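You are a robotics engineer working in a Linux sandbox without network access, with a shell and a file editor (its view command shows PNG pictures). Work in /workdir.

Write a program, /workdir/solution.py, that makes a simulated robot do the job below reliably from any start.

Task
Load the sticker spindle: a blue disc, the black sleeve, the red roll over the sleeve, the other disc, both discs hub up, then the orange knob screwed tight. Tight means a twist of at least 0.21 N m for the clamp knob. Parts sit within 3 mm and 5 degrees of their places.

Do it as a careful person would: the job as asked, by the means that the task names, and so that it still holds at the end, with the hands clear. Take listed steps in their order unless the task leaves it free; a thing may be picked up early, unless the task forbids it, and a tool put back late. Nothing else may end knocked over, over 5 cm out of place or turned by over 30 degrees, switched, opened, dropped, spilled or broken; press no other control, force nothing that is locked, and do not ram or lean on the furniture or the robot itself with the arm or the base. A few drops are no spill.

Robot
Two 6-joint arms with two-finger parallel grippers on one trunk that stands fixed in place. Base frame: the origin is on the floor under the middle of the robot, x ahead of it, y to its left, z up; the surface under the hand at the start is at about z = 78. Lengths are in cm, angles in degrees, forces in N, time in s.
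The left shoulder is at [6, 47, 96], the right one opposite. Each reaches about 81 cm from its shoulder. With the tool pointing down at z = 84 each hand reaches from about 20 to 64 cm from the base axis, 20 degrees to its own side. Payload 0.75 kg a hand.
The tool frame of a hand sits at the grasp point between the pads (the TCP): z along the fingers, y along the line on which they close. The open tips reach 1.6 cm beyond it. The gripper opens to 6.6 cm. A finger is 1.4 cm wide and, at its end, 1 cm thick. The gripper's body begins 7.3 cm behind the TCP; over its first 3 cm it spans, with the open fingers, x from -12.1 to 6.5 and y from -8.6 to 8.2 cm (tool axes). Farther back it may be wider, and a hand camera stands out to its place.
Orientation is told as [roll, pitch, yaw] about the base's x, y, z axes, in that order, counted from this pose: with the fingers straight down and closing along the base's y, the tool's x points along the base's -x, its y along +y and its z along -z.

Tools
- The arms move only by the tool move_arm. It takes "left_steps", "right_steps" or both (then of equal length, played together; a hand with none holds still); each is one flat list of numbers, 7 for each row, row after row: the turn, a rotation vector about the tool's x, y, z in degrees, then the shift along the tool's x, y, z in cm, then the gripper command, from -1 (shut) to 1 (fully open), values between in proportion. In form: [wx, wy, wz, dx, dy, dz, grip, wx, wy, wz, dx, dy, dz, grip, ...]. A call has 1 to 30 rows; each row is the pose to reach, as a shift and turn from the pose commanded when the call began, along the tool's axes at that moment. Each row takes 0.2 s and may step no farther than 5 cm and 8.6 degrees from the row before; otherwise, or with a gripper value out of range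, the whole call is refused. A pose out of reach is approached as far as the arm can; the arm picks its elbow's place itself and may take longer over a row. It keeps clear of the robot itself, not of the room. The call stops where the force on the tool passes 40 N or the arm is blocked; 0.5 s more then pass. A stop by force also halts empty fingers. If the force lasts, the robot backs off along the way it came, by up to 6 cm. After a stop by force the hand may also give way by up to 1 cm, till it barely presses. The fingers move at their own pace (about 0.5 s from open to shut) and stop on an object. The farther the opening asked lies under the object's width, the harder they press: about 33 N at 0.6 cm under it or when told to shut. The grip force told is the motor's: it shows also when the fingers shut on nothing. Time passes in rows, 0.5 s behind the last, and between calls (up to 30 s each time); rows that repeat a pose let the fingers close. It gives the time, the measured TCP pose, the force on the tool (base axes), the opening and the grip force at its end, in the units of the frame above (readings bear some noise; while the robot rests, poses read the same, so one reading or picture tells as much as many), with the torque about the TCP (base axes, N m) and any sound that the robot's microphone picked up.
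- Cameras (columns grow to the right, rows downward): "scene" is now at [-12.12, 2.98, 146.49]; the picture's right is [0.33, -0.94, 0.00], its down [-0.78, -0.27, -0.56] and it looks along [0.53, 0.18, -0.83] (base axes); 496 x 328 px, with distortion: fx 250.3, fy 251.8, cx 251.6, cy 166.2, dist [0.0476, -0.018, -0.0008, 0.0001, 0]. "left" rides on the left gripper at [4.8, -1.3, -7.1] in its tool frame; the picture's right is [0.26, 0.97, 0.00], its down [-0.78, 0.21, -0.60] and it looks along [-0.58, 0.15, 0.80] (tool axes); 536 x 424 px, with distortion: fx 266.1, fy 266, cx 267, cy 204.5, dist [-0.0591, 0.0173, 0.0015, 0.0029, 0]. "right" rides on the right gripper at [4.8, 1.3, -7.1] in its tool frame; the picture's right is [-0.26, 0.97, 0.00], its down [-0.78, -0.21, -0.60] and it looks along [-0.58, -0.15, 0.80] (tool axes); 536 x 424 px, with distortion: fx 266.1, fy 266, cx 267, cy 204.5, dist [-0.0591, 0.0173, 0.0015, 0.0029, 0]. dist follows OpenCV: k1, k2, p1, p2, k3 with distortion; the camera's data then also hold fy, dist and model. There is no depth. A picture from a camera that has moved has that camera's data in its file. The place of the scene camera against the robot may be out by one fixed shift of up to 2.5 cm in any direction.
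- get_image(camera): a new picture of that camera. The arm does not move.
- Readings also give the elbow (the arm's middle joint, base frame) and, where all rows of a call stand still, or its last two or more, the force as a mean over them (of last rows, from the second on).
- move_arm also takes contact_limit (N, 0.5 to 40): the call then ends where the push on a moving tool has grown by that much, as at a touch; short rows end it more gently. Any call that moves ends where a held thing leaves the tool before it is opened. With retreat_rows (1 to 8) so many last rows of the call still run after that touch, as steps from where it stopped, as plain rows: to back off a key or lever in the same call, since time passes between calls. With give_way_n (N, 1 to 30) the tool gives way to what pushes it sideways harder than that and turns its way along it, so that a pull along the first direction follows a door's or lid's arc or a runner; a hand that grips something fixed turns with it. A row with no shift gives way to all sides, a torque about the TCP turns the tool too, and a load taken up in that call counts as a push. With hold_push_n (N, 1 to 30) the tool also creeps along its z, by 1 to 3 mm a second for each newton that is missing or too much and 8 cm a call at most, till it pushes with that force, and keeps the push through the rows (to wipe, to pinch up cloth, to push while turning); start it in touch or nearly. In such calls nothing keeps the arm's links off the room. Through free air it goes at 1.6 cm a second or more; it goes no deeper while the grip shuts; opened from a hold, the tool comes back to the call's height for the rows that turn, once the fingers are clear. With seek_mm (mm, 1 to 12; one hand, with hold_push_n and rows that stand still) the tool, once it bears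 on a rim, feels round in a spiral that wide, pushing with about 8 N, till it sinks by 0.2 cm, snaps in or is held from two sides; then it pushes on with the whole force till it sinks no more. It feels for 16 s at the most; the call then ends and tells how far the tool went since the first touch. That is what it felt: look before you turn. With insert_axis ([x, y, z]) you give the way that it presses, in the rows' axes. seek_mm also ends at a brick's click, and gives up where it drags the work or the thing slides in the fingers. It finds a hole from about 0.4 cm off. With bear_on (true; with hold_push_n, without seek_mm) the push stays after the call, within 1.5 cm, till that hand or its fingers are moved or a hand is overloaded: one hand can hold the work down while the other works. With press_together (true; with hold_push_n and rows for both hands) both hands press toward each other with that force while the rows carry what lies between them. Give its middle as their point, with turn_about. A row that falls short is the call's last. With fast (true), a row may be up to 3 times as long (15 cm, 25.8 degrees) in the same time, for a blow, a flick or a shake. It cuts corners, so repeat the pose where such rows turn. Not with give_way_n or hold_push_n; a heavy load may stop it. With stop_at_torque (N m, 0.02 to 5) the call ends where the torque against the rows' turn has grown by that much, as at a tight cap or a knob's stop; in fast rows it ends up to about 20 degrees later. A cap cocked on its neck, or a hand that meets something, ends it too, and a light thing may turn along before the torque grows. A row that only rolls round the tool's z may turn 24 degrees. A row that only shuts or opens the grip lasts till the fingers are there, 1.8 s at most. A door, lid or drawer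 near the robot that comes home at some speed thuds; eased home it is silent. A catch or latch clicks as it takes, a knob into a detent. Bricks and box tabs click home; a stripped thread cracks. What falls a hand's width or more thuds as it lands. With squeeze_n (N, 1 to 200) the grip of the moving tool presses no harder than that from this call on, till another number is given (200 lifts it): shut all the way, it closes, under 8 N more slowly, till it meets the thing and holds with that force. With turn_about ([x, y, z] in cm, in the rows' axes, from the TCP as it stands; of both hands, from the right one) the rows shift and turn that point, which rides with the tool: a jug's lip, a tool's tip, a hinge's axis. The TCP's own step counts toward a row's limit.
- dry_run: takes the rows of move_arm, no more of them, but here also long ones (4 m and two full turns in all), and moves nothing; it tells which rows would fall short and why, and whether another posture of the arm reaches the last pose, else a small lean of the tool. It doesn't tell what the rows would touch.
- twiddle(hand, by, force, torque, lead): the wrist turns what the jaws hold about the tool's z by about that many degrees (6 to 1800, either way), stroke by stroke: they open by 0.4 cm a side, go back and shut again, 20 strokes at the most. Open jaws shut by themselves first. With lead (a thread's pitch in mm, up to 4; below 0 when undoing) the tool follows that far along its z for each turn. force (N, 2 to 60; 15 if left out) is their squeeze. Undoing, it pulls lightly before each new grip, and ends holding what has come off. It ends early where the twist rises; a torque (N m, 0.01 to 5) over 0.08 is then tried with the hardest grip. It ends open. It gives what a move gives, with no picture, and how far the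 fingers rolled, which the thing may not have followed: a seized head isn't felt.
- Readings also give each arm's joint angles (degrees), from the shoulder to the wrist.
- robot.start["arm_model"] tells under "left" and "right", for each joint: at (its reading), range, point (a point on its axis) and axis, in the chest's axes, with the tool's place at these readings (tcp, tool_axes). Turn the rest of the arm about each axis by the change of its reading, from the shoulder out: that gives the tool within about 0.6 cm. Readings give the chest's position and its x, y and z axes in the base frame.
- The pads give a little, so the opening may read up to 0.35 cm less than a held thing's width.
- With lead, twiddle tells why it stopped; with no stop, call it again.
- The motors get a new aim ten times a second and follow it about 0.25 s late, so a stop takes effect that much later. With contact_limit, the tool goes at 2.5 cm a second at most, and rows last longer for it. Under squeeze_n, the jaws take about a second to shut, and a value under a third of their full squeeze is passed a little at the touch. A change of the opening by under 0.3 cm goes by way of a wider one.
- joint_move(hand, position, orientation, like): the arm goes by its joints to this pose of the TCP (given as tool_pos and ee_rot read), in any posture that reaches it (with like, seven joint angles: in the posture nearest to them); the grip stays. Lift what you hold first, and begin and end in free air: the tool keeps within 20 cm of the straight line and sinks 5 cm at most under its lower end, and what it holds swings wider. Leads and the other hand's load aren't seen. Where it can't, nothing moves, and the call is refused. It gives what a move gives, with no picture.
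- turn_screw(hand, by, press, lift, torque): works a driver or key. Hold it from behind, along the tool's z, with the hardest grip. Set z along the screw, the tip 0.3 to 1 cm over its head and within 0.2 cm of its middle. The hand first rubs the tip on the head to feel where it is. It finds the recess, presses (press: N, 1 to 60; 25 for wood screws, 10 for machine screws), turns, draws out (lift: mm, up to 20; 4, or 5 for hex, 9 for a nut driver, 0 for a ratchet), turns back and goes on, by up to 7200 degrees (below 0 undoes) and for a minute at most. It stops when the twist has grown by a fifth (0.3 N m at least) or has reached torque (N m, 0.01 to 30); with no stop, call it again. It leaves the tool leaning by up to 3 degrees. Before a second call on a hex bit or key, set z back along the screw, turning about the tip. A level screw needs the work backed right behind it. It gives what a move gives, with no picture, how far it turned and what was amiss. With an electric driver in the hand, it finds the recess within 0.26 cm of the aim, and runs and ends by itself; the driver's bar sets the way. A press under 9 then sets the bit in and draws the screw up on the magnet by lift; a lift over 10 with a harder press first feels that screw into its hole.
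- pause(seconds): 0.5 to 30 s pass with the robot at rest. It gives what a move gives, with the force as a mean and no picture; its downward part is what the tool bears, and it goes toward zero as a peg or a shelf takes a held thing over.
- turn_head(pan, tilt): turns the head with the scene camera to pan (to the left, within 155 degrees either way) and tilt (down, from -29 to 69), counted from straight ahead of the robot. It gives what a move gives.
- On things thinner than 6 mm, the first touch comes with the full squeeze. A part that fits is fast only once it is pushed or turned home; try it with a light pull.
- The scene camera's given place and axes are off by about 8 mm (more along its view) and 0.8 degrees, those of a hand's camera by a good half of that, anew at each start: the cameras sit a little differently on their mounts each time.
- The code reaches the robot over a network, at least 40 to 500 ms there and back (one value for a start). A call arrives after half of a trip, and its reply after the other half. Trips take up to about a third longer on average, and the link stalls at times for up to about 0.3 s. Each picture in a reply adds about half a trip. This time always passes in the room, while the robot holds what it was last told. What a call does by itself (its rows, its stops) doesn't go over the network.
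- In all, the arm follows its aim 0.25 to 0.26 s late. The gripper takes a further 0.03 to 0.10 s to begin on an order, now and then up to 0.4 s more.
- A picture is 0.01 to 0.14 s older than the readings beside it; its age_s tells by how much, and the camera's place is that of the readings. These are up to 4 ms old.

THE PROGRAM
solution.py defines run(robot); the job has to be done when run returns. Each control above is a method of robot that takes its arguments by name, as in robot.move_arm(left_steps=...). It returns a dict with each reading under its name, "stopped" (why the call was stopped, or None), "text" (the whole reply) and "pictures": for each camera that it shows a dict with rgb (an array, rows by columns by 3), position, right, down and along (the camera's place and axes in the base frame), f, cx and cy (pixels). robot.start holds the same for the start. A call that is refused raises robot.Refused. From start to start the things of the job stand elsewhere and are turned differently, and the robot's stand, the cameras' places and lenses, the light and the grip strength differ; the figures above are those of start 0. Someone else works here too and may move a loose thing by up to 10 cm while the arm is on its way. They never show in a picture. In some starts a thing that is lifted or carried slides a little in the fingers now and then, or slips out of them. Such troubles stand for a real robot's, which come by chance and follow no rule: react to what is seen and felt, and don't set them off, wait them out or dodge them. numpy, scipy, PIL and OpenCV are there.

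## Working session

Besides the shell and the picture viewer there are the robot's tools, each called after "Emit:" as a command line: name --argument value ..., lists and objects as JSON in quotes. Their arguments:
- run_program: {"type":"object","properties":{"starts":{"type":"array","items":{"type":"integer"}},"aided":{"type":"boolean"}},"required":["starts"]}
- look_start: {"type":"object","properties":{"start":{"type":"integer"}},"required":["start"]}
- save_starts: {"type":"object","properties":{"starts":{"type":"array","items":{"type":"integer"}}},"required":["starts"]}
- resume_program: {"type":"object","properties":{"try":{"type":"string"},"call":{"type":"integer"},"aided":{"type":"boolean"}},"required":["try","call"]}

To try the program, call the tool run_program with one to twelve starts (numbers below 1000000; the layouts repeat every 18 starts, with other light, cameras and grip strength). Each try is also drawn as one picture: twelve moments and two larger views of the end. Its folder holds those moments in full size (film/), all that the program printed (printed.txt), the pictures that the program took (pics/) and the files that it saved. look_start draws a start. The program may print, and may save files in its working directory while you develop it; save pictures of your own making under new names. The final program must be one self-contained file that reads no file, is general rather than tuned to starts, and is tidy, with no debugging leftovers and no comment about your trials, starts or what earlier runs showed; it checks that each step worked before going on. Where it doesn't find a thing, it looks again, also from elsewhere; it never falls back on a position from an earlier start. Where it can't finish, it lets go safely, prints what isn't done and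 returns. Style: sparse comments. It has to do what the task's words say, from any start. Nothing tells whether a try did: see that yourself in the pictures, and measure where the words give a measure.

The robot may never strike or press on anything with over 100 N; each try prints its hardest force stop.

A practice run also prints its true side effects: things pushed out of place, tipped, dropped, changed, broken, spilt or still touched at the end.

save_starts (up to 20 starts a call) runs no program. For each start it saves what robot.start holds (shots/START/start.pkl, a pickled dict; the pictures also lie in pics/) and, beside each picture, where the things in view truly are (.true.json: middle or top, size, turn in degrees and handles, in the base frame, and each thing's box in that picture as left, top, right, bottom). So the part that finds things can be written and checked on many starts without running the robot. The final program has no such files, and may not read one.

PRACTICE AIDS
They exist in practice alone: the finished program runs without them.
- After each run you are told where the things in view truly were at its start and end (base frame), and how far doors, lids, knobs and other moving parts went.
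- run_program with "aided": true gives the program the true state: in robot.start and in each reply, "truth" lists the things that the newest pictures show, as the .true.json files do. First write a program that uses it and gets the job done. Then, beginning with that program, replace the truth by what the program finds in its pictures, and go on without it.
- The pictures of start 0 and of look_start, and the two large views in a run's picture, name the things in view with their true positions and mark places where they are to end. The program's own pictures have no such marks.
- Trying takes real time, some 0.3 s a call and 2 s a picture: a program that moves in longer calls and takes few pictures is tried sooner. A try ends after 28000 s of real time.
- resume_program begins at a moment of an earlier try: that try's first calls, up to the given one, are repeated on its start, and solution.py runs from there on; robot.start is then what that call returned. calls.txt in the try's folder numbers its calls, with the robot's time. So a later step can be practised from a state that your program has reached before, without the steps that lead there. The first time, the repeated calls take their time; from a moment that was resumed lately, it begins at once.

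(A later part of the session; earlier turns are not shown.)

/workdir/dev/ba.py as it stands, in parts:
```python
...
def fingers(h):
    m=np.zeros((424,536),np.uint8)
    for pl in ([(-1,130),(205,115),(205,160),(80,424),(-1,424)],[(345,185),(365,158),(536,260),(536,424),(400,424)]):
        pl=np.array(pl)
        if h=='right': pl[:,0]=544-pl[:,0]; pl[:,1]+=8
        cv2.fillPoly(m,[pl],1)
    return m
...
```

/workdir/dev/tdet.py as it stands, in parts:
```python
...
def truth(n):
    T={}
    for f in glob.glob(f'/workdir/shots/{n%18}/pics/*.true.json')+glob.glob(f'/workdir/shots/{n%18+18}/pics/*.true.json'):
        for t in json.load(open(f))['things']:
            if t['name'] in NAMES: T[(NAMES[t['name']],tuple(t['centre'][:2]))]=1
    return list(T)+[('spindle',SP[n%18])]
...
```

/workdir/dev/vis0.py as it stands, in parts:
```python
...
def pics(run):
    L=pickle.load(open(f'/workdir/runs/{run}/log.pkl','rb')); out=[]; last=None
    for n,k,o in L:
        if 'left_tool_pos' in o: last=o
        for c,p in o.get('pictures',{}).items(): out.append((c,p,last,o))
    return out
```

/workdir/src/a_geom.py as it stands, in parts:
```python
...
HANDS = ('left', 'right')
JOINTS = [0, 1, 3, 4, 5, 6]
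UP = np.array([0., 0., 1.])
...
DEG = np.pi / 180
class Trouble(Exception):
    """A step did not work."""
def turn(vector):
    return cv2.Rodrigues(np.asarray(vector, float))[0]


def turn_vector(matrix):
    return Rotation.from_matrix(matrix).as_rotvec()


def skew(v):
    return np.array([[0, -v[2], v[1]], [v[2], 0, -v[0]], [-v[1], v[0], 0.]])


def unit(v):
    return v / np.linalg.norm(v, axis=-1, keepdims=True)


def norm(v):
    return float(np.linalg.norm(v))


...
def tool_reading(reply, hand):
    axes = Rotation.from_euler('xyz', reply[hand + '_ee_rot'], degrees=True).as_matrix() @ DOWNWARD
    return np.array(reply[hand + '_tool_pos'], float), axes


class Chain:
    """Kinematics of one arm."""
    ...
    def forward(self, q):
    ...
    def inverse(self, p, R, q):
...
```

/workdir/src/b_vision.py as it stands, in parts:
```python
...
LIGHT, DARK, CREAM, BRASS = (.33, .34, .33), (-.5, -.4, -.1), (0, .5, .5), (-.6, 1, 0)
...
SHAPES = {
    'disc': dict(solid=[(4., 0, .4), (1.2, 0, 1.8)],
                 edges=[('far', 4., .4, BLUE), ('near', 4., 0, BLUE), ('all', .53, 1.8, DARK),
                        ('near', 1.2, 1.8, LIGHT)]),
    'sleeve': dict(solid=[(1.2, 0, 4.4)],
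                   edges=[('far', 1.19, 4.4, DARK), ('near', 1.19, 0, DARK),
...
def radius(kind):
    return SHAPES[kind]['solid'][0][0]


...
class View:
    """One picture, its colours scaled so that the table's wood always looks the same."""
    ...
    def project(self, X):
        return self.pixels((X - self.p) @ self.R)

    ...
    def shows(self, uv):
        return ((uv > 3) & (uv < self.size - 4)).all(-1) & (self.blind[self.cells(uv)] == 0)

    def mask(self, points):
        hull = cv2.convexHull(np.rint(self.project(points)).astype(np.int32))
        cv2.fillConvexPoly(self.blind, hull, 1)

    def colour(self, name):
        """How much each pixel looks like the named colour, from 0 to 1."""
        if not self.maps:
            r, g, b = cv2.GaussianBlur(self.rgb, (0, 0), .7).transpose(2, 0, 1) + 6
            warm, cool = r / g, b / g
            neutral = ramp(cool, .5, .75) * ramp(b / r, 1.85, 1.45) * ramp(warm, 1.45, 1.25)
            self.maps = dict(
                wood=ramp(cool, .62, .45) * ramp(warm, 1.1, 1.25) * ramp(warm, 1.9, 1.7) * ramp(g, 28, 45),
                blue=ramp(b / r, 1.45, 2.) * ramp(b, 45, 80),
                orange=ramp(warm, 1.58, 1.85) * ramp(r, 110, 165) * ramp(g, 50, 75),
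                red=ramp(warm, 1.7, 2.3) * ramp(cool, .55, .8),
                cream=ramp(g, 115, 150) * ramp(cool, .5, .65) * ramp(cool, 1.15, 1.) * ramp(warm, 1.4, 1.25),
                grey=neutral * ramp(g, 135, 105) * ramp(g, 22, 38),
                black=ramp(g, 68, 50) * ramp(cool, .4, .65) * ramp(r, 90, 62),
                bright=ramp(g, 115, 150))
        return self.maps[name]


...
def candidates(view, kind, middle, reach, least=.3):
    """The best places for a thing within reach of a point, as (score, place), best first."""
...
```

```bash
cd /workdir; sed -i 's/ramp(b \/ r, 1.85, 1.45) \* ramp(warm, 1.45, 1.25)/ramp(b \/ r, 1.65, 1.35) * ramp(warm, 1.45, 1.25)/; s/blue=ramp(b \/ r, 1.45, 2.)/blue=ramp(b \/ r, 1.35, 1.8)/' src/b_vision.py
cat > src/c_fit.py <<'E'


# ---------------------------------------------------------------- fitting outlines

PIVOT = {'disc': .6, 'sleeve': 2.8, 'roll': 5.6, 'knob': 1.6, 'spindle': .8}


def hidden(points, eye, foot, axes, kind):
    """Which points a thing hides from the eye."""
    start, ray = (points - foot) @ axes, (eye - points) @ axes
    rise = np.where(np.abs(ray[:, 2]) < 1e-6, 1e-6, ray[:, 2])
    out = np.zeros(len(points), bool)
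    for r, bottom, top in SHAPES[kind]['solid']:
        t0, t1 = np.sort(np.clip((np.array([[bottom + .02], [top - .02]]) - start[:, 2]) / rise, 0, 1), 0)
        t = np.clip(-(start[:, :2] * ray[:, :2]).sum(1) / ((ray[:, :2] ** 2).sum(1) + 1e-9), t0, t1)
        out |= (t1 > t0) & (np.linalg.norm(start[:, :2] + t[:, None] * ray[:, :2], axis=1) < r - .03)
    return out


def round_outline(kind, eye):
    """Edge points of a thing in its own axes, with outward and tangent directions and contrasts."""
    facing, distance, rows = np.arctan2(eye[1], eye[0]), np.hypot(eye[0], eye[1]), []
    for part, r, z, contrast in SHAPES[kind]['edges']:
        half = np.arccos(min(r / max(distance, 1e-6), 1))
        s = np.linspace(0, 1, 120 if r > 2 else 48, endpoint=False)[1::2]
        if part == 'side':
            a, z = np.repeat([-half, half], 8), np.tile(np.linspace(*z, 8), 2)
        else:
            a = {'far': half + s * 2 * (np.pi - half), 'near': (2 * s[::2] - 1) * half * .9, 'all': s * 2 * np.pi}[part]
        if part in ('near', 'side') and half < .2 and contrast is not LIGHT:
            continue
        out = np.c_[np.cos(a + facing), np.sin(a + facing), 0 * a]
        along = np.tile(UP, (len(a), 1)) if part == 'side' else np.cross(UP, out)
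        points = r * out + np.outer(z + 0 * a, UP)
        rows.append(np.stack([points, out, along, np.tile(contrast, (len(a), 1))], 1))
    rows = np.concatenate(rows)
    return rows[~hidden(rows[:, 0], eye, np.zeros(3), np.eye(3), kind)]


def finger_outline(gap):
    rows = []
    for side in (-1, 1):
        for a, b, out, s in (((.94, -.01, 1.6), (-.04, -.01, 1.6), (0, -1, .3), np.linspace(.2, .8, 6)),
                             ((-.04, -.01, 1.6), (-2.41, .65, -5), (-1, -1, 0), np.linspace(.04, .97, 24)),
                             ((.94, .185, 1.6), (2.07, 2.61, -4), (.5, 1, 1), np.linspace(.04, .75, 24))):
            a, b = np.array(a), np.array(b)
            for f in s:
                row = np.array([a + f * (b - a) + [0, gap / 2, 0], unit(np.array(out)), unit(b - a)])
                rows.append(np.vstack([row * [1, side, 1], DARK]))
    return np.array(rows)


def edge_frames(view, points, out, along):
    uv = view.project(points)
    tangent = unit(view.project(points + .01 * along) - uv + 1e-12)
    normal = tangent[:, ::-1] * [1, -1]
    outward = ((view.project(points + .01 * out) - uv) * normal).sum(1)
    return uv, tangent, normal * np.where(outward < 0, -1, 1)[:, None]


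def sample(view, uv, contrast):
    values = [map_coordinates(view.rgb[..., k], [uv[..., 1], uv[..., 0]], order=1, mode='nearest') for k in range(3)]
    return np.einsum('k...n,nk->...n', np.array(values), contrast)


def edge_search(view, uv, tangent, normal, contrast, span):
    """Where the contrast drops most along each normal, and whether it drops at all."""
    s = np.arange(-span - 1, span + 1.01, .25)
    spots = uv + s[:, None, None] * normal + np.array([-1., 0, 1])[:, None, None, None] * tangent
    profile = sample(view, spots, contrast).mean(0).T
    drop, s = profile[:, :-8] - profile[:, 8:], s[4:-4]
    best = np.argmax(drop * np.exp(-.5 * (s / span) ** 2), 1)
    peak = drop[np.arange(len(uv)), best]
    weight = np.maximum(drop - .5 * peak[:, None], 0) * (np.abs(s - s[best][:, None]) < 2.6)
    offset = (weight * s).sum(1) / (weight.sum(1) + 1e-9)
    return offset, (peak > 4) & (best > 0) & (best < len(s) - 1)


class Fit:
    """A rigid outline laid on the edges of one picture; small motions are taken about its pivot."""

    def __init__(self, view, outline, origin, axes, pivot, spread, spans, screens=(), masked=True):
        self.eye, self.eye_axes = view.p.copy(), view.R.copy()
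        centre, self.axes = origin + pivot * axes[:, 2], axes
        prior, moved = np.diag(np.array(spread, float) ** -2), np.zeros(6)
        for span in spans:
            rows = outline((view.p - centre) @ self.axes + pivot * UP)
            local, (out, along) = rows[:, 0] - pivot * UP, rows[:, 1:3].swapaxes(0, 1) @ self.axes.T
            points = centre + local @ self.axes.T
            uv, tangent, normal = edge_frames(view, points, out, along)
            shown = view.shows(uv) if masked else ((uv > 3) & (uv < view.size - 4)).all(1)
            for screen in screens:
                shown &= ~hidden(points, view.p, *screen)
            offset, clear = edge_search(view, uv, tangent, normal, rows[:, 3], span)
            target, used = uv + offset[:, None] * normal, shown & clear
            for _ in range(3):
                arms = local @ self.axes.T
                uv = view.project(centre + arms)
                slope = np.stack([((view.project(centre + arms + 1e-3 * e) - uv) * normal).sum(1) * 1e3
                                  for e in np.eye(3)], 1)
                J = np.hstack([slope, np.cross(arms, slope)])
                miss = ((uv - target) * normal).sum(1)
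                weight = used / (1 + (miss / (span / 4)) ** 2)
                self.information, pull = J.T @ (J * weight[:, None]), J.T @ (miss * weight)
                trust = prior * (span / 2) ** 2
                step = -np.linalg.solve(self.information + trust, pull + trust @ moved)
                moved, centre, self.axes = moved + step, centre + step[:3], turn(step[3:]) @ self.axes
        self.pull = pull + self.information @ step
        self.centre, self.origin, self.axis = centre, centre - pivot * self.axes[:, 2], self.axes[:, 2]
        self.matched = int((used & (np.abs(miss) < 1.1)).sum())
        self.cover = shown.mean()
        self.quality = self.matched / max(shown.sum(), 12)
        self.points, self.target, self.used = uv, target, used

    def as_measurement(self, depth_share, tilt):
        """The correction that the edges alone ask for, and a matrix that whitens errors."""
        covariance = np.linalg.inv(self.information + np.diag([1e-2] * 3 + [1.] * 3))
        shift = -covariance @ self.pull
        ray = self.centre - self.eye
        covariance[:3, :3] += np.eye(3) * (.012 + .001 * norm(ray)) ** 2 + np.outer(ray, ray) * depth_share ** 2
        covariance[3:, 3:] += np.eye(3) * tilt ** 2
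        return shift, np.linalg.cholesky(np.linalg.inv(covariance)).T


def fit_thing(view, kind, foot, axes=np.eye(3), spread=(1, 1, .3, .02, .02, .01), spans=(8, 5, 3, 3), screens=()):
    return Fit(view, lambda eye: round_outline(kind, eye), foot, axes, PIVOT[kind], spread, spans, screens)


def fit_fingers(view, p, R, gap):
    """The open fingers in a hand picture, whose camera may sit some millimetres off its given place."""
    rows = finger_outline(gap)
    shifts = np.stack(np.meshgrid(np.arange(-.9, .91, .06), np.arange(-.9, .91, .06), [-.5, 0, .5]), -1).reshape(-1, 3)
    shifts = shifts @ view.R.T
    points, out, along = p + rows[:, 0] @ R.T, rows[:, 1] @ R.T, rows[:, 2] @ R.T
    normal = edge_frames(view, points, out, along)[2]
    uv = view.project(points + shifts[:, None])
    drop = sample(view, uv - 3 * normal, rows[:, 3]) - sample(view, uv + 3 * normal, rows[:, 3])
    best = shifts[np.clip(drop, -10, 25).mean(1).argmax()]
    return Fit(view, lambda eye: rows, p + best, R, 0., [.3] * 3 + [.6 * DEG] * 3, (8, 5, 3, 3), masked=False)


# ---------------------------------------------------------------- calibration

ARM_SPREAD = np.r_[[2.5 * DEG] * 6, [.6 * DEG] * 3, [.4] * 3, [.5 * DEG] * 3]
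SAGGING = [1, 2, 4]


class Survey:
    """Least squares over all sightings: joint offsets, sag, camera mounts, places and heights."""

    def __init__(self):
        self.x, self.prior, self.spread = np.zeros(0), np.zeros(0), np.zeros(0)
        self.sightings = []

    def add(self, values, spread):
        first = len(self.x)
        self.x, self.prior = np.r_[self.x, values], np.r_[self.prior, values]
        self.spread = np.r_[self.spread, spread + np.zeros(len(values))]
        return np.arange(first, len(self.x))

    def errors(self, sighting, cameras):
        arm, q, fit, place, shift, whiten = sighting
        if id(q) not in cameras:
            cameras[id(q)] = arm.camera(q)
        p, R, twist, tool_p, tool_R = cameras[id(q)]
        frame, J = fit.eye_axes @ R.T, np.zeros((6, len(self.x)))
        if place is None:
            centre, axes, twist = tool_p, tool_R, twist * (np.arange(15) >= 9)
            lean = turn_vector(frame @ axes @ fit.axes.T)
        else:
            index, pivot = place
            centre, lean = self.x[index] + pivot * UP, np.cross(fit.axis, frame @ UP)
            J[:3, index] = frame
        J[:3, arm.index] = frame @ (skew(centre - p) @ twist[3:] - twist[:3])
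        J[3:, arm.index] = -frame @ twist[3:]
        error = np.r_[fit.eye + frame @ (centre - p) - fit.centre, lean] - shift
        return whiten @ error, whiten @ J

    def solve(self):
        for scale in (30., 10., 4., 3., 3.):
            H, cameras = np.diag(self.spread ** -2), {}
            pull = (self.x - self.prior) / self.spread ** 2
            for sighting in self.sightings:
                error, J = self.errors(sighting, cameras)
                weight = 1 / (1 + error @ error / scale ** 2)
                H, pull = H + weight * J.T @ J, pull + weight * J.T @ error
            self.x = self.x - np.linalg.solve(H, pull)
        self.covariance = np.linalg.inv(H)

    def surprise(self, sighting):
        """How many standard deviations a new sighting lies from what is known so far."""
        error, J = self.errors(sighting, {})
        covariance = np.diag(self.spread ** 2)
        known = len(self.covariance)
        covariance[:known, :known] = self.covariance
        return float(np.sqrt(error @ np.linalg.solve(np.eye(6) + J @ covariance @ J.T, error)))
E
cat > src/d_arm.py <<'E'


# ---------------------------------------------------------------- arms

FRICTION = np.array([.15, 1.05, .45, .2, .25, .2]) * DEG
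OPEN = 6.6


class Arm:
    """One arm, commanded in calibrated coordinates. q always holds joint angles as they are read."""

    def __init__(self, robot, hand, survey):
        self.robot, self.hand, self.survey = robot, hand, survey
        self.chain = Chain(robot.start, hand)
        self.index = survey.add(np.zeros(15), ARM_SPREAD)
        self.read(robot.start)
        p, R = tool_reading(robot.start, hand)
        view = View(robot.start['pictures'][hand])
        self.mount = (view.p - p) @ R, R.T @ view.R
        self.aim, self.lead, self.opening = self.q.copy(), np.zeros(6), OPEN
        self.finger_fits = 0

    def read(self, reply):
        guess = np.array(reply[self.hand + '_joint angles'])[JOINTS] * DEG
        self.q = self.chain.inverse(*tool_reading(reply, self.hand), guess)
        self.gap, self.reply = reply[self.hand + '_finger_gap'], reply
        return reply

    def offsets(self, q):
        """True minus read joint angles, and their derivative by this arm's nine joint unknowns."""
        slope = np.hstack([np.eye(6), np.zeros((6, 3))])
        slope[SAGGING, [6, 7, 8]] = self.chain.forward(q)[2][2, SAGGING] / 50
        return slope @ self.survey.x[self.index[:9]], slope

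    def pose(self, q=None):
        q = self.q if q is None else q
        return self.chain.forward(q + self.offsets(q)[0])[:2]

    def camera(self, q):
        offsets, slope = self.offsets(q)
        p, R, J = self.chain.forward(q + offsets)
        x = self.survey.x[self.index]
        lever, twist = R @ (self.mount[0] + x[9:12]), np.zeros((6, 15))
        twist[:, :9] = np.vstack([J[:3] - skew(lever) @ J[3:], J[3:]]) @ slope
        twist[:3, 9:12] = twist[3:, 12:] = R
        return p + lever, R @ turn(x[12:]) @ self.mount[1], twist, p, R

    def picture(self):
        view = View(self.robot.get_image(camera=self.hand)['pictures'][self.hand])
        R = view.R @ self.mount[1].T
        view.q = self.chain.inverse(view.p - R @ self.mount[0], R, self.q)
        self.place(view)
        return view

    def place(self, view):
        """Puts a picture's camera where the calibration has it, and masks the fingers."""
        view.p, view.R, _, p, R = self.camera(view.q)
        view.blind[:] = 0
        for side in (-1, 1):
            for corners in (finger_corners, block_corners):
                view.mask(p + corners(self.gap, side) @ R.T)

    def joints(self, p, R, near=None):
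        """The readings at which the tool truly has this pose."""
        near = self.q if near is None else near
        q = self.chain.inverse(p, R, near + self.offsets(near)[0])
        return q - self.offsets(q - self.offsets(q)[0])[0]

    def posture(self, p, R):
        """As joints, in the elbow-up posture with the wrist unwound."""
        heading, sign = self.chain.heading(p), np.sign(self.chain.axes[0, 2])
        waist = self.chain.zero[0] + sign * (heading - self.chain.heading(self.chain.points[4]))
        return self.joints(p, R, np.array([waist, -30 * DEG, 95 * DEG, 0, 70 * DEG, 0]))

    def grip_value(self):
        return float(np.clip(self.opening / OPEN * 2 - 1, -1, 1))

    def follow(self, path, **options):
        """Plays a joint path. The aim leads each joint by its friction, in the way it is to move."""
        p0, R0, _ = self.chain.forward(self.aim)
        q, aim, lead, rows = self.q.copy(), self.aim.copy(), self.lead.copy(), []
        for target in path:
            step = np.where(np.abs(target - q) > 2e-4, target - q, 0)
            new_lead = np.where(step != 0, np.sign(step) * FRICTION, lead)
            q, aim, lead = q + step, aim + step + new_lead - lead, new_lead
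            p, R, _ = self.chain.forward(aim)
            rows += [*turn_vector(R0.T @ R) / DEG, *(p - p0) @ R0, self.grip_value()]
        reply = self.read(self.robot.move_arm(**{self.hand + '_steps': [float(v) for v in rows]}, **options))
        self.lead = np.clip(lead + q - self.q, -FRICTION, FRICTION)
        self.aim = aim + self.q - q if reply['stopped'] else aim
        return reply['stopped']

    def line(self, p, R, pace=1.5, **options):
        p0, R0 = self.pose()
        swing = turn_vector(R @ R0.T)
        count = int(np.clip(np.ceil(max(norm(p - p0) / pace, norm(swing) / (4 * DEG))), 1, 28))
        path = [self.q]
        for f in np.arange(1, count + 1) / count:
            path.append(self.joints(p0 + f * (p - p0), turn(f * swing) @ R0, path[-1]))
        return self.follow(path[1:] + path[-1:], **options)

    def swing(self, p, R):
        """Goes through free air by the joints."""
        goal = self.posture(p, R)
        for _ in range(4):
            poses = [self.chain.forward(self.q + f * (goal - self.q)) for f in np.linspace(0, 1, 9)]
            length = max(max(norm(a[0] - b[0]) / 2.8, norm(turn_vector(a[1].T @ b[1])) / (5.5 * DEG))
                         for a, b in zip(poses, poses[1:]))
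            count = max(int(np.ceil(8 * length)), 1)
            path = [self.q + f * (goal - self.q) for f in np.arange(1, count + 1) / count][:28]
            if self.follow(path + path[-1:]):
                raise Trouble(f'the {self.hand} arm was stopped on its way')
            if count <= 28:
                break

    def settle(self, p, R, point=np.zeros(3), within=.08, tries=5):
        """Trims the pose till a point that rides with the tool is where it should be."""
        for _ in range(tries):
            p_now, R_now = self.pose()
            error = p_now + R_now @ point - p - R @ point
            if norm(error * [1, 1, .4]) < within and norm(turn_vector(R_now.T @ R)) < .7 * DEG:
                break
            self.line(p, R)

    def grip(self, opening, **options):
        self.opening = opening
        rows = [0, 0, 0, 0, 0, 0, self.grip_value()] * 3
        self.read(self.robot.move_arm(**{self.hand + '_steps': rows}, **options))
E
cat > dev/t1.py <<'E'
import sys; sys.path.insert(0,'/workdir/dev')
from tdet import *
import tdet
exec(open('/workdir/src/c_fit.py').read()+open('/workdir/src/d_arm.py').read())
import vis0
class Fake:
    def get_image(s,camera): return {'pictures':{camera:s.pic}}
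run=sys.argv[1]; n=int(run.split('start')[1])
L=pickle.load(open(f'/workdir/runs/{run}/log.pkl','rb')); r=Fake(); r.start=L[0][2]
S=Survey(); A={h:Arm(r,h,S) for h in HANDS}; tz=S.add([78.],.5)
T=[(k,S.add(np.array(p),3.)) for k,p in truth(n)]; S.solve(); ims=[]
for h,p,last,o in vis0.pics(run):
    if h=='scene' or last[h+'_ee_rot'][1]<-45: continue
    a=A[h]; a.read(last); r.pic=p; t=time.time(); v=a.picture(); s='%s %s %.2f '%(h,np.array(last[h+'_tool_pos']),np.abs(v.q-a.q).max()/DEG); fits=[]
    if a.gap>6.4 and a.finger_fits<4:
        f=fit_fingers(v,*a.pose(v.q),6.6); s+='F q%.2f %s'%(f.quality,(f.origin-a.pose(v.q)[0])@a.pose()[1]); fits.append(f)
        if f.quality>.6: S.sightings.append((a,v.q,f,None,*f.as_measurement(.004,.15*DEG))); a.finger_fits+=1; S.solve(); a.place(v)
    first=sum(x[0] is a and x[3] is not None for x in S.sightings)<4
    for k,ix in T:
        X=S.x[np.r_[ix,tz]]; C=candidates(v,k,X,6 if first else 2,.3)
        if not C: continue
        scr=[(S.x[np.r_[i2,tz]],np.eye(3),k2) for k2,i2 in T if i2 is not ix]
        f=fit_thing(v,k,C[0][1],spread=(1,1,1.5,.07,.07,.01) if first else (1,1,.3,.02,.02,.01),screens=scr); fits.append(f)
        sg=(a,v.q,f,(np.r_[ix,tz],PIVOT[k]),*f.as_measurement(.003+.0012*norm(f.centre-f.eye)/radius(k),.7*DEG))
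        s+='\n      %s sc%.2f q%.2f cov%.2f sur%.1f %s'%(k,C[0][0],f.quality,f.cover,S.surprise(sg),f.origin-X)
        if f.quality>.6 and f.cover>.4: S.sightings.append(sg)
    S.solve(); print(s,'%.1fs'%(time.time()-t))
    im=np.clip(v.rgb,0,255).astype(np.uint8)[...,::-1].copy(); im[v.blind>0]=im[v.blind>0]//2+60
    for f in fits:
        for q,u in zip(f.points,f.used): cv2.circle(im,tuple(np.rint(q).astype(int)),1,(0,255,0) if u else (0,0,255),-1)
    ims.append(im)
for a in A.values(): print(S.x[a.index]/np.r_[[DEG]*9,1,1,1,[DEG]*3])
print(S.x[30:])
ims=ims[::max(1,len(ims)//9)][:9]
cv2.imwrite('/workdir/dev/z.png',np.vstack([np.hstack(ims[i:i+3]) for i in range(0,len(ims)//3*3,3)]))
E
python dev/t1.py 006_start0 | head -150
```

```text
right [ 33.88 -10.24 104.18] 0.00 F q1.00 [-0.34 -0.27 -0.29]
      sleeve sc0.84 q1.00 cov1.00 sur1.4 [-0.91  1.78 -0.47]
      roll sc1.00 q0.90 cov1.00 sur0.6 [-0.98  1.51  0.03]
      disc sc0.92 q1.00 cov0.65 sur0.8 [-1.1   2.01  0.77]
      knob sc1.00 q1.00 cov0.78 sur1.3 [-1.1   2.    0.03]
      spindle sc0.79 q0.95 cov1.00 sur1.8 [-1.16  1.8   0.61] 0.7s
left [ 31.27  16.67 107.45] 0.00 F q0.95 [-0.03  0.57  0.33]
      disc sc1.00 q1.00 cov1.00 sur0.7 [0.96 0.48 0.56]
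      disc sc1.00 q1.00 cov1.00 sur0.6 [0.68 0.37 0.28]
      knob sc0.86 q1.00 cov1.00 sur1.1 [ 0.57  0.58 -0.23]
      spindle sc0.70 q0.50 cov0.49 sur3.0 [0.04 0.47 1.8 ] 0.7s
left [39.03  5.09 95.49] 0.52 F q0.99 [ 0.   -0.   -0.01]
      sleeve sc0.93 q1.00 cov1.00 sur0.5 [ 0.15 -0.09 -0.02]
      disc sc1.00 q1.00 cov1.00 sur0.4 [-0.02 -0.12  0.17]
      knob sc0.38 q1.00 cov0.30 sur0.6 [-0.07 -0.1  -0.02]
      spindle sc0.87 q0.99 cov0.97 sur1.2 [-0.08 -0.15  0.27] 0.8s
left [38.92  4.84 96.31] 0.09 F q1.00 [-0. -0. -0.]
      disc sc1.00 q1.00 cov1.00 sur1.1 [-0.03  0.15 -0.07]
      roll sc0.42 q0.57 cov0.44 sur4.0 [-0.1   0.5   0.08]
      disc sc1.00 q1.00 cov1.00 sur1.4 [-0.04  0.08  0.01]
      knob sc0.51 q1.00 cov0.40 sur1.5 [-0.06  0.1  -0.01]
      spindle sc0.89 q1.00 cov1.00 sur1.5 [-0.04  0.07  0.04] 0.8s
left [39.06  4.92 96.26] 0.09 F q0.99 [-0.01  0.    0.  ]
      sleeve sc0.88 q1.00 cov1.00 sur0.6 [ 0.07 -0.08 -0.09]
      disc sc1.00 q1.00 cov0.65 sur0.7 [-0.03  0.01  0.05]
      knob sc0.57 q1.00 cov1.00 sur1.4 [-0.02  0.07  0.13]
      spindle sc0.88 q0.98 cov1.00 sur1.1 [-0.01  0.01  0.04] 0.8s
left [39.1   5.05 95.82] 0.46 
      sleeve sc0.90 q1.00 cov1.00 sur0.7 [ 0.05 -0.01 -0.06]
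      roll sc1.00 q0.80 cov1.00 sur1.9 [-0.04  0.29  0.23]
      spindle sc0.93 q0.96 cov1.00 sur1.4 [-0.02  0.06 -0.01] 0.3s
left [38.89  4.79 96.23] 0.58 
      sleeve sc0.82 q1.00 cov0.80 sur1.5 [ 0.06  0.06 -0.01]
      roll sc1.00 q0.81 cov1.00 sur2.0 [0.11 0.28 0.27]
      spindle sc0.86 q0.99 cov1.00 sur2.1 [ 0.03  0.09 -0.02] 0.3s
left [38.96  5.11 95.72] 0.09 
      sleeve sc0.92 q1.00 cov1.00 sur1.0 [ 0.11 -0.11 -0.11]
      roll sc0.42 q0.65 cov0.48 sur4.3 [-0.09  0.58  0.09]
      spindle sc0.79 q0.95 cov0.97 sur1.3 [ 0.06 -0.06 -0.05] 0.4s
left [33.89  6.91 93.01] 0.03 
      disc sc1.00 q1.00 cov0.75 sur1.7 [ 0.03  0.12 -0.18]
      sleeve sc0.51 q0.93 cov0.39 sur2.0 [-0.15 -0.09  0.05]
      disc sc1.00 q1.00 cov0.95 sur1.8 [-0.11 -0.02  0.03]
      knob sc0.94 q1.00 cov1.00 sur2.2 [-0.12 -0.04 -0.06]
      spindle sc0.84 q0.95 cov1.00 sur2.0 [-0.02 -0.1  -0.02] 0.5s
left [33.87  6.86 93.01] 0.04 
      disc sc1.00 q1.00 cov0.75 sur1.2 [ 0.07  0.11 -0.15]
      disc sc1.00 q1.00 cov0.91 sur0.7 [-0.06 -0.02  0.08]
      knob sc0.91 q1.00 cov1.00 sur1.1 [-0.02 -0.02 -0.03]
      spindle sc0.89 q0.99 cov0.87 sur1.7 [ 0.11 -0.06 -0.11] 0.4s
left [33.93  6.84 93.01] 0.12 
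      disc sc1.00 q1.00 cov0.75 sur1.3 [ 0.06  0.1  -0.13]
      disc sc1.00 q1.00 cov0.88 sur0.8 [-0.05 -0.    0.06]
      knob sc0.92 q1.00 cov1.00 sur1.0 [-0.03  0.01  0.01]
      spindle sc0.61 q1.00 cov0.56 sur1.6 [ 0.1  -0.02 -0.15] 0.5s
left [33.91  6.81 93.  ] 0.10 
      disc sc1.00 q1.00 cov0.75 sur1.3 [ 0.07  0.07 -0.13]
      disc sc1.00 q1.00 cov0.88 sur0.7 [-0.04 -0.03  0.06]
      knob sc0.91 q1.00 cov1.00 sur1.1 [-0.01 -0.03 -0.  ] 0.3s
left [33.89  6.79 92.95] 0.17 
      disc sc1.00 q1.00 cov0.74 sur1.2 [ 0.07  0.08 -0.13]
      sleeve sc0.90 q0.91 cov1.00 sur1.6 [ 0.03 -0.12 -0.05]
      disc sc1.00 q0.99 cov0.98 sur0.7 [-0.05 -0.04  0.1 ]
      knob sc0.96 q1.00 cov1.00 sur1.0 [-0.   -0.03 -0.02]
      spindle sc0.82 q0.94 cov1.00 sur2.3 [ 0.04 -0.07 -0.03] 0.4s
right [38.94 -1.08 95.24] 0.14 F q0.89 [-0. -0. -0.]
      sleeve sc0.88 q1.00 cov1.00 sur0.9 [ 0.16  0.01 -0.03]
      roll sc1.00 q0.70 cov0.71 sur1.7 [0.19 0.05 0.12]
      spindle sc0.93 q1.00 cov0.92 sur1.4 [ 0.04 -0.01  0.19] 0.9s
right [39.12 -0.89 94.61] 0.06 F q1.00 [ 0. -0. -0.]
      sleeve sc0.89 q1.00 cov1.00 sur1.7 [ 0.1  -0.12 -0.05]
      roll sc1.00 q0.83 cov1.00 sur2.0 [ 0.08 -0.05  0.08]
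      disc sc1.00 q1.00 cov0.85 sur1.5 [ 0.04 -0.1   0.03]
      spindle sc0.83 q0.96 cov0.92 sur1.9 [-0.01 -0.11  0.14] 1.1s
right [38.83 -1.09 96.19] 0.08 F q1.00 [-0.01  0.    0.  ]
      sleeve sc0.90 q1.00 cov1.00 sur0.7 [ 0.07 -0.02 -0.04]
      knob sc1.00 q0.95 cov1.00 sur1.2 [ 0.03  0.02 -0.13]
      spindle sc0.81 q0.98 cov1.00 sur1.1 [-0.   -0.02  0.1 ] 0.8s
right [39.09 -1.11 96.5 ] 0.53 
      disc sc0.99 q1.00 cov1.00 sur1.3 [0.07 0.1  0.04]
      sleeve sc0.77 q0.92 cov1.00 sur1.3 [0.04 0.06 0.01]
      disc sc1.00 q1.00 cov1.00 sur1.4 [0.06 0.02 0.07]
      knob sc0.98 q0.95 cov1.00 sur1.7 [ 0.04  0.06 -0.09]
      spindle sc0.84 q0.99 cov1.00 sur1.7 [0.04 0.03 0.04] 0.5s
right [38.82 -1.01 95.74] 0.88 
      disc sc0.49 q1.00 cov0.57 sur1.1 [ 0.02 -0.02 -0.05]
      disc sc0.95 q1.00 cov1.00 sur0.3 [ 0.01  0.01 -0.04]
      knob sc0.82 q0.97 cov1.00 sur1.1 [-0.03  0.04 -0.09]
      spindle sc0.87 q0.99 cov1.00 sur1.1 [-0.03 -0.02  0.02] 0.5s
right [38.86 -1.18 95.86] 0.16 
      sleeve sc0.91 q0.97 cov1.00 sur0.5 [-0.03 -0.   -0.02]
      disc sc1.00 q1.00 cov1.00 sur1.2 [-0.08 -0.   -0.02]
      spindle sc0.86 q0.87 cov1.00 sur2.2 [-0.01  0.04 -0.04] 0.4s
right [32.58  4.6  91.04] 0.43 
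      sleeve sc0.57 q1.00 cov0.28 sur1.8 [0.08 0.1  0.03]
      disc sc0.49 q1.00 cov0.29 sur2.4 [ 0.15  0.09 -0.01]
      knob sc1.00 q0.98 cov1.00 sur2.1 [ 0.11  0.05 -0.15]
      spindle sc0.91 q0.86 cov0.81 sur3.9 [ 0.28  0.08 -0.13] 0.5s
right [32.53  4.62 91.4 ] 0.05 
      sleeve sc0.75 q0.92 cov0.50 sur1.1 [0.02 0.07 0.04]
      knob sc1.00 q0.97 cov1.00 sur1.1 [ 0.07 -0.   -0.13]
      spindle sc0.81 q0.88 cov0.77 sur3.0 [ 0.22  0.04 -0.13] 0.3s
right [32.47  4.71 92.17] 0.36 
      sleeve sc0.89 q0.84 cov0.92 sur1.3 [ 0.13 -0.01 -0.08]
      disc sc0.40 q1.00 cov0.24 sur1.8 [0.03 0.08 0.03]
      knob sc1.00 q1.00 cov1.00 sur1.5 [ 0.09  0.01 -0.17]
      spindle sc0.87 q0.89 cov0.73 sur3.9 [ 0.14  0.01 -0.  ] 0.5s
right [32.52  4.7  92.19] 0.14 
      sleeve sc0.88 q0.80 cov1.00 sur1.0 [ 0.14 -0.06 -0.1 ]
      disc sc0.43 q0.17 cov0.52 sur24.9 [-1.53 -0.04 -0.03]
      knob sc1.00 q1.00 cov1.00 sur1.0 [ 0.07 -0.01 -0.15]
      spindle sc0.86 q0.90 cov0.71 sur3.8 [ 0.12 -0.01  0.01] 0.6s
right [32.5   4.66 91.03] 0.33 
      sleeve sc0.33 q0.22 cov0.30 sur4.5 [ 0.05 -0.71  0.03]
      disc sc0.87 q1.00 cov0.53 sur1.4 [ 0.1   0.06 -0.09]
      knob sc1.00 q0.98 cov1.00 sur1.1 [ 0.06  0.01 -0.16]
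      spindle sc0.80 q0.82 cov0.93 sur3.2 [ 0.17  0.01 -0.1 ] 0.5s
[-0.44 -0.81  1.06  1.92 -0.41  0.43 -0.51  0.47  0.21  0.03 -0.6  -0.27 -0.26 -0.18 -0.13]
[ 0.78  0.65 -0.42 -2.84  1.44  1.27  0.12 -0.05 -0.17  0.37  0.29  0.32  0.07 -0.31  0.06]
[ 77.86  40.28  24.94  47.54  -9.15  35.67 -14.42  37.92  12.97  32.42   2.08  42.02   2.42]
```

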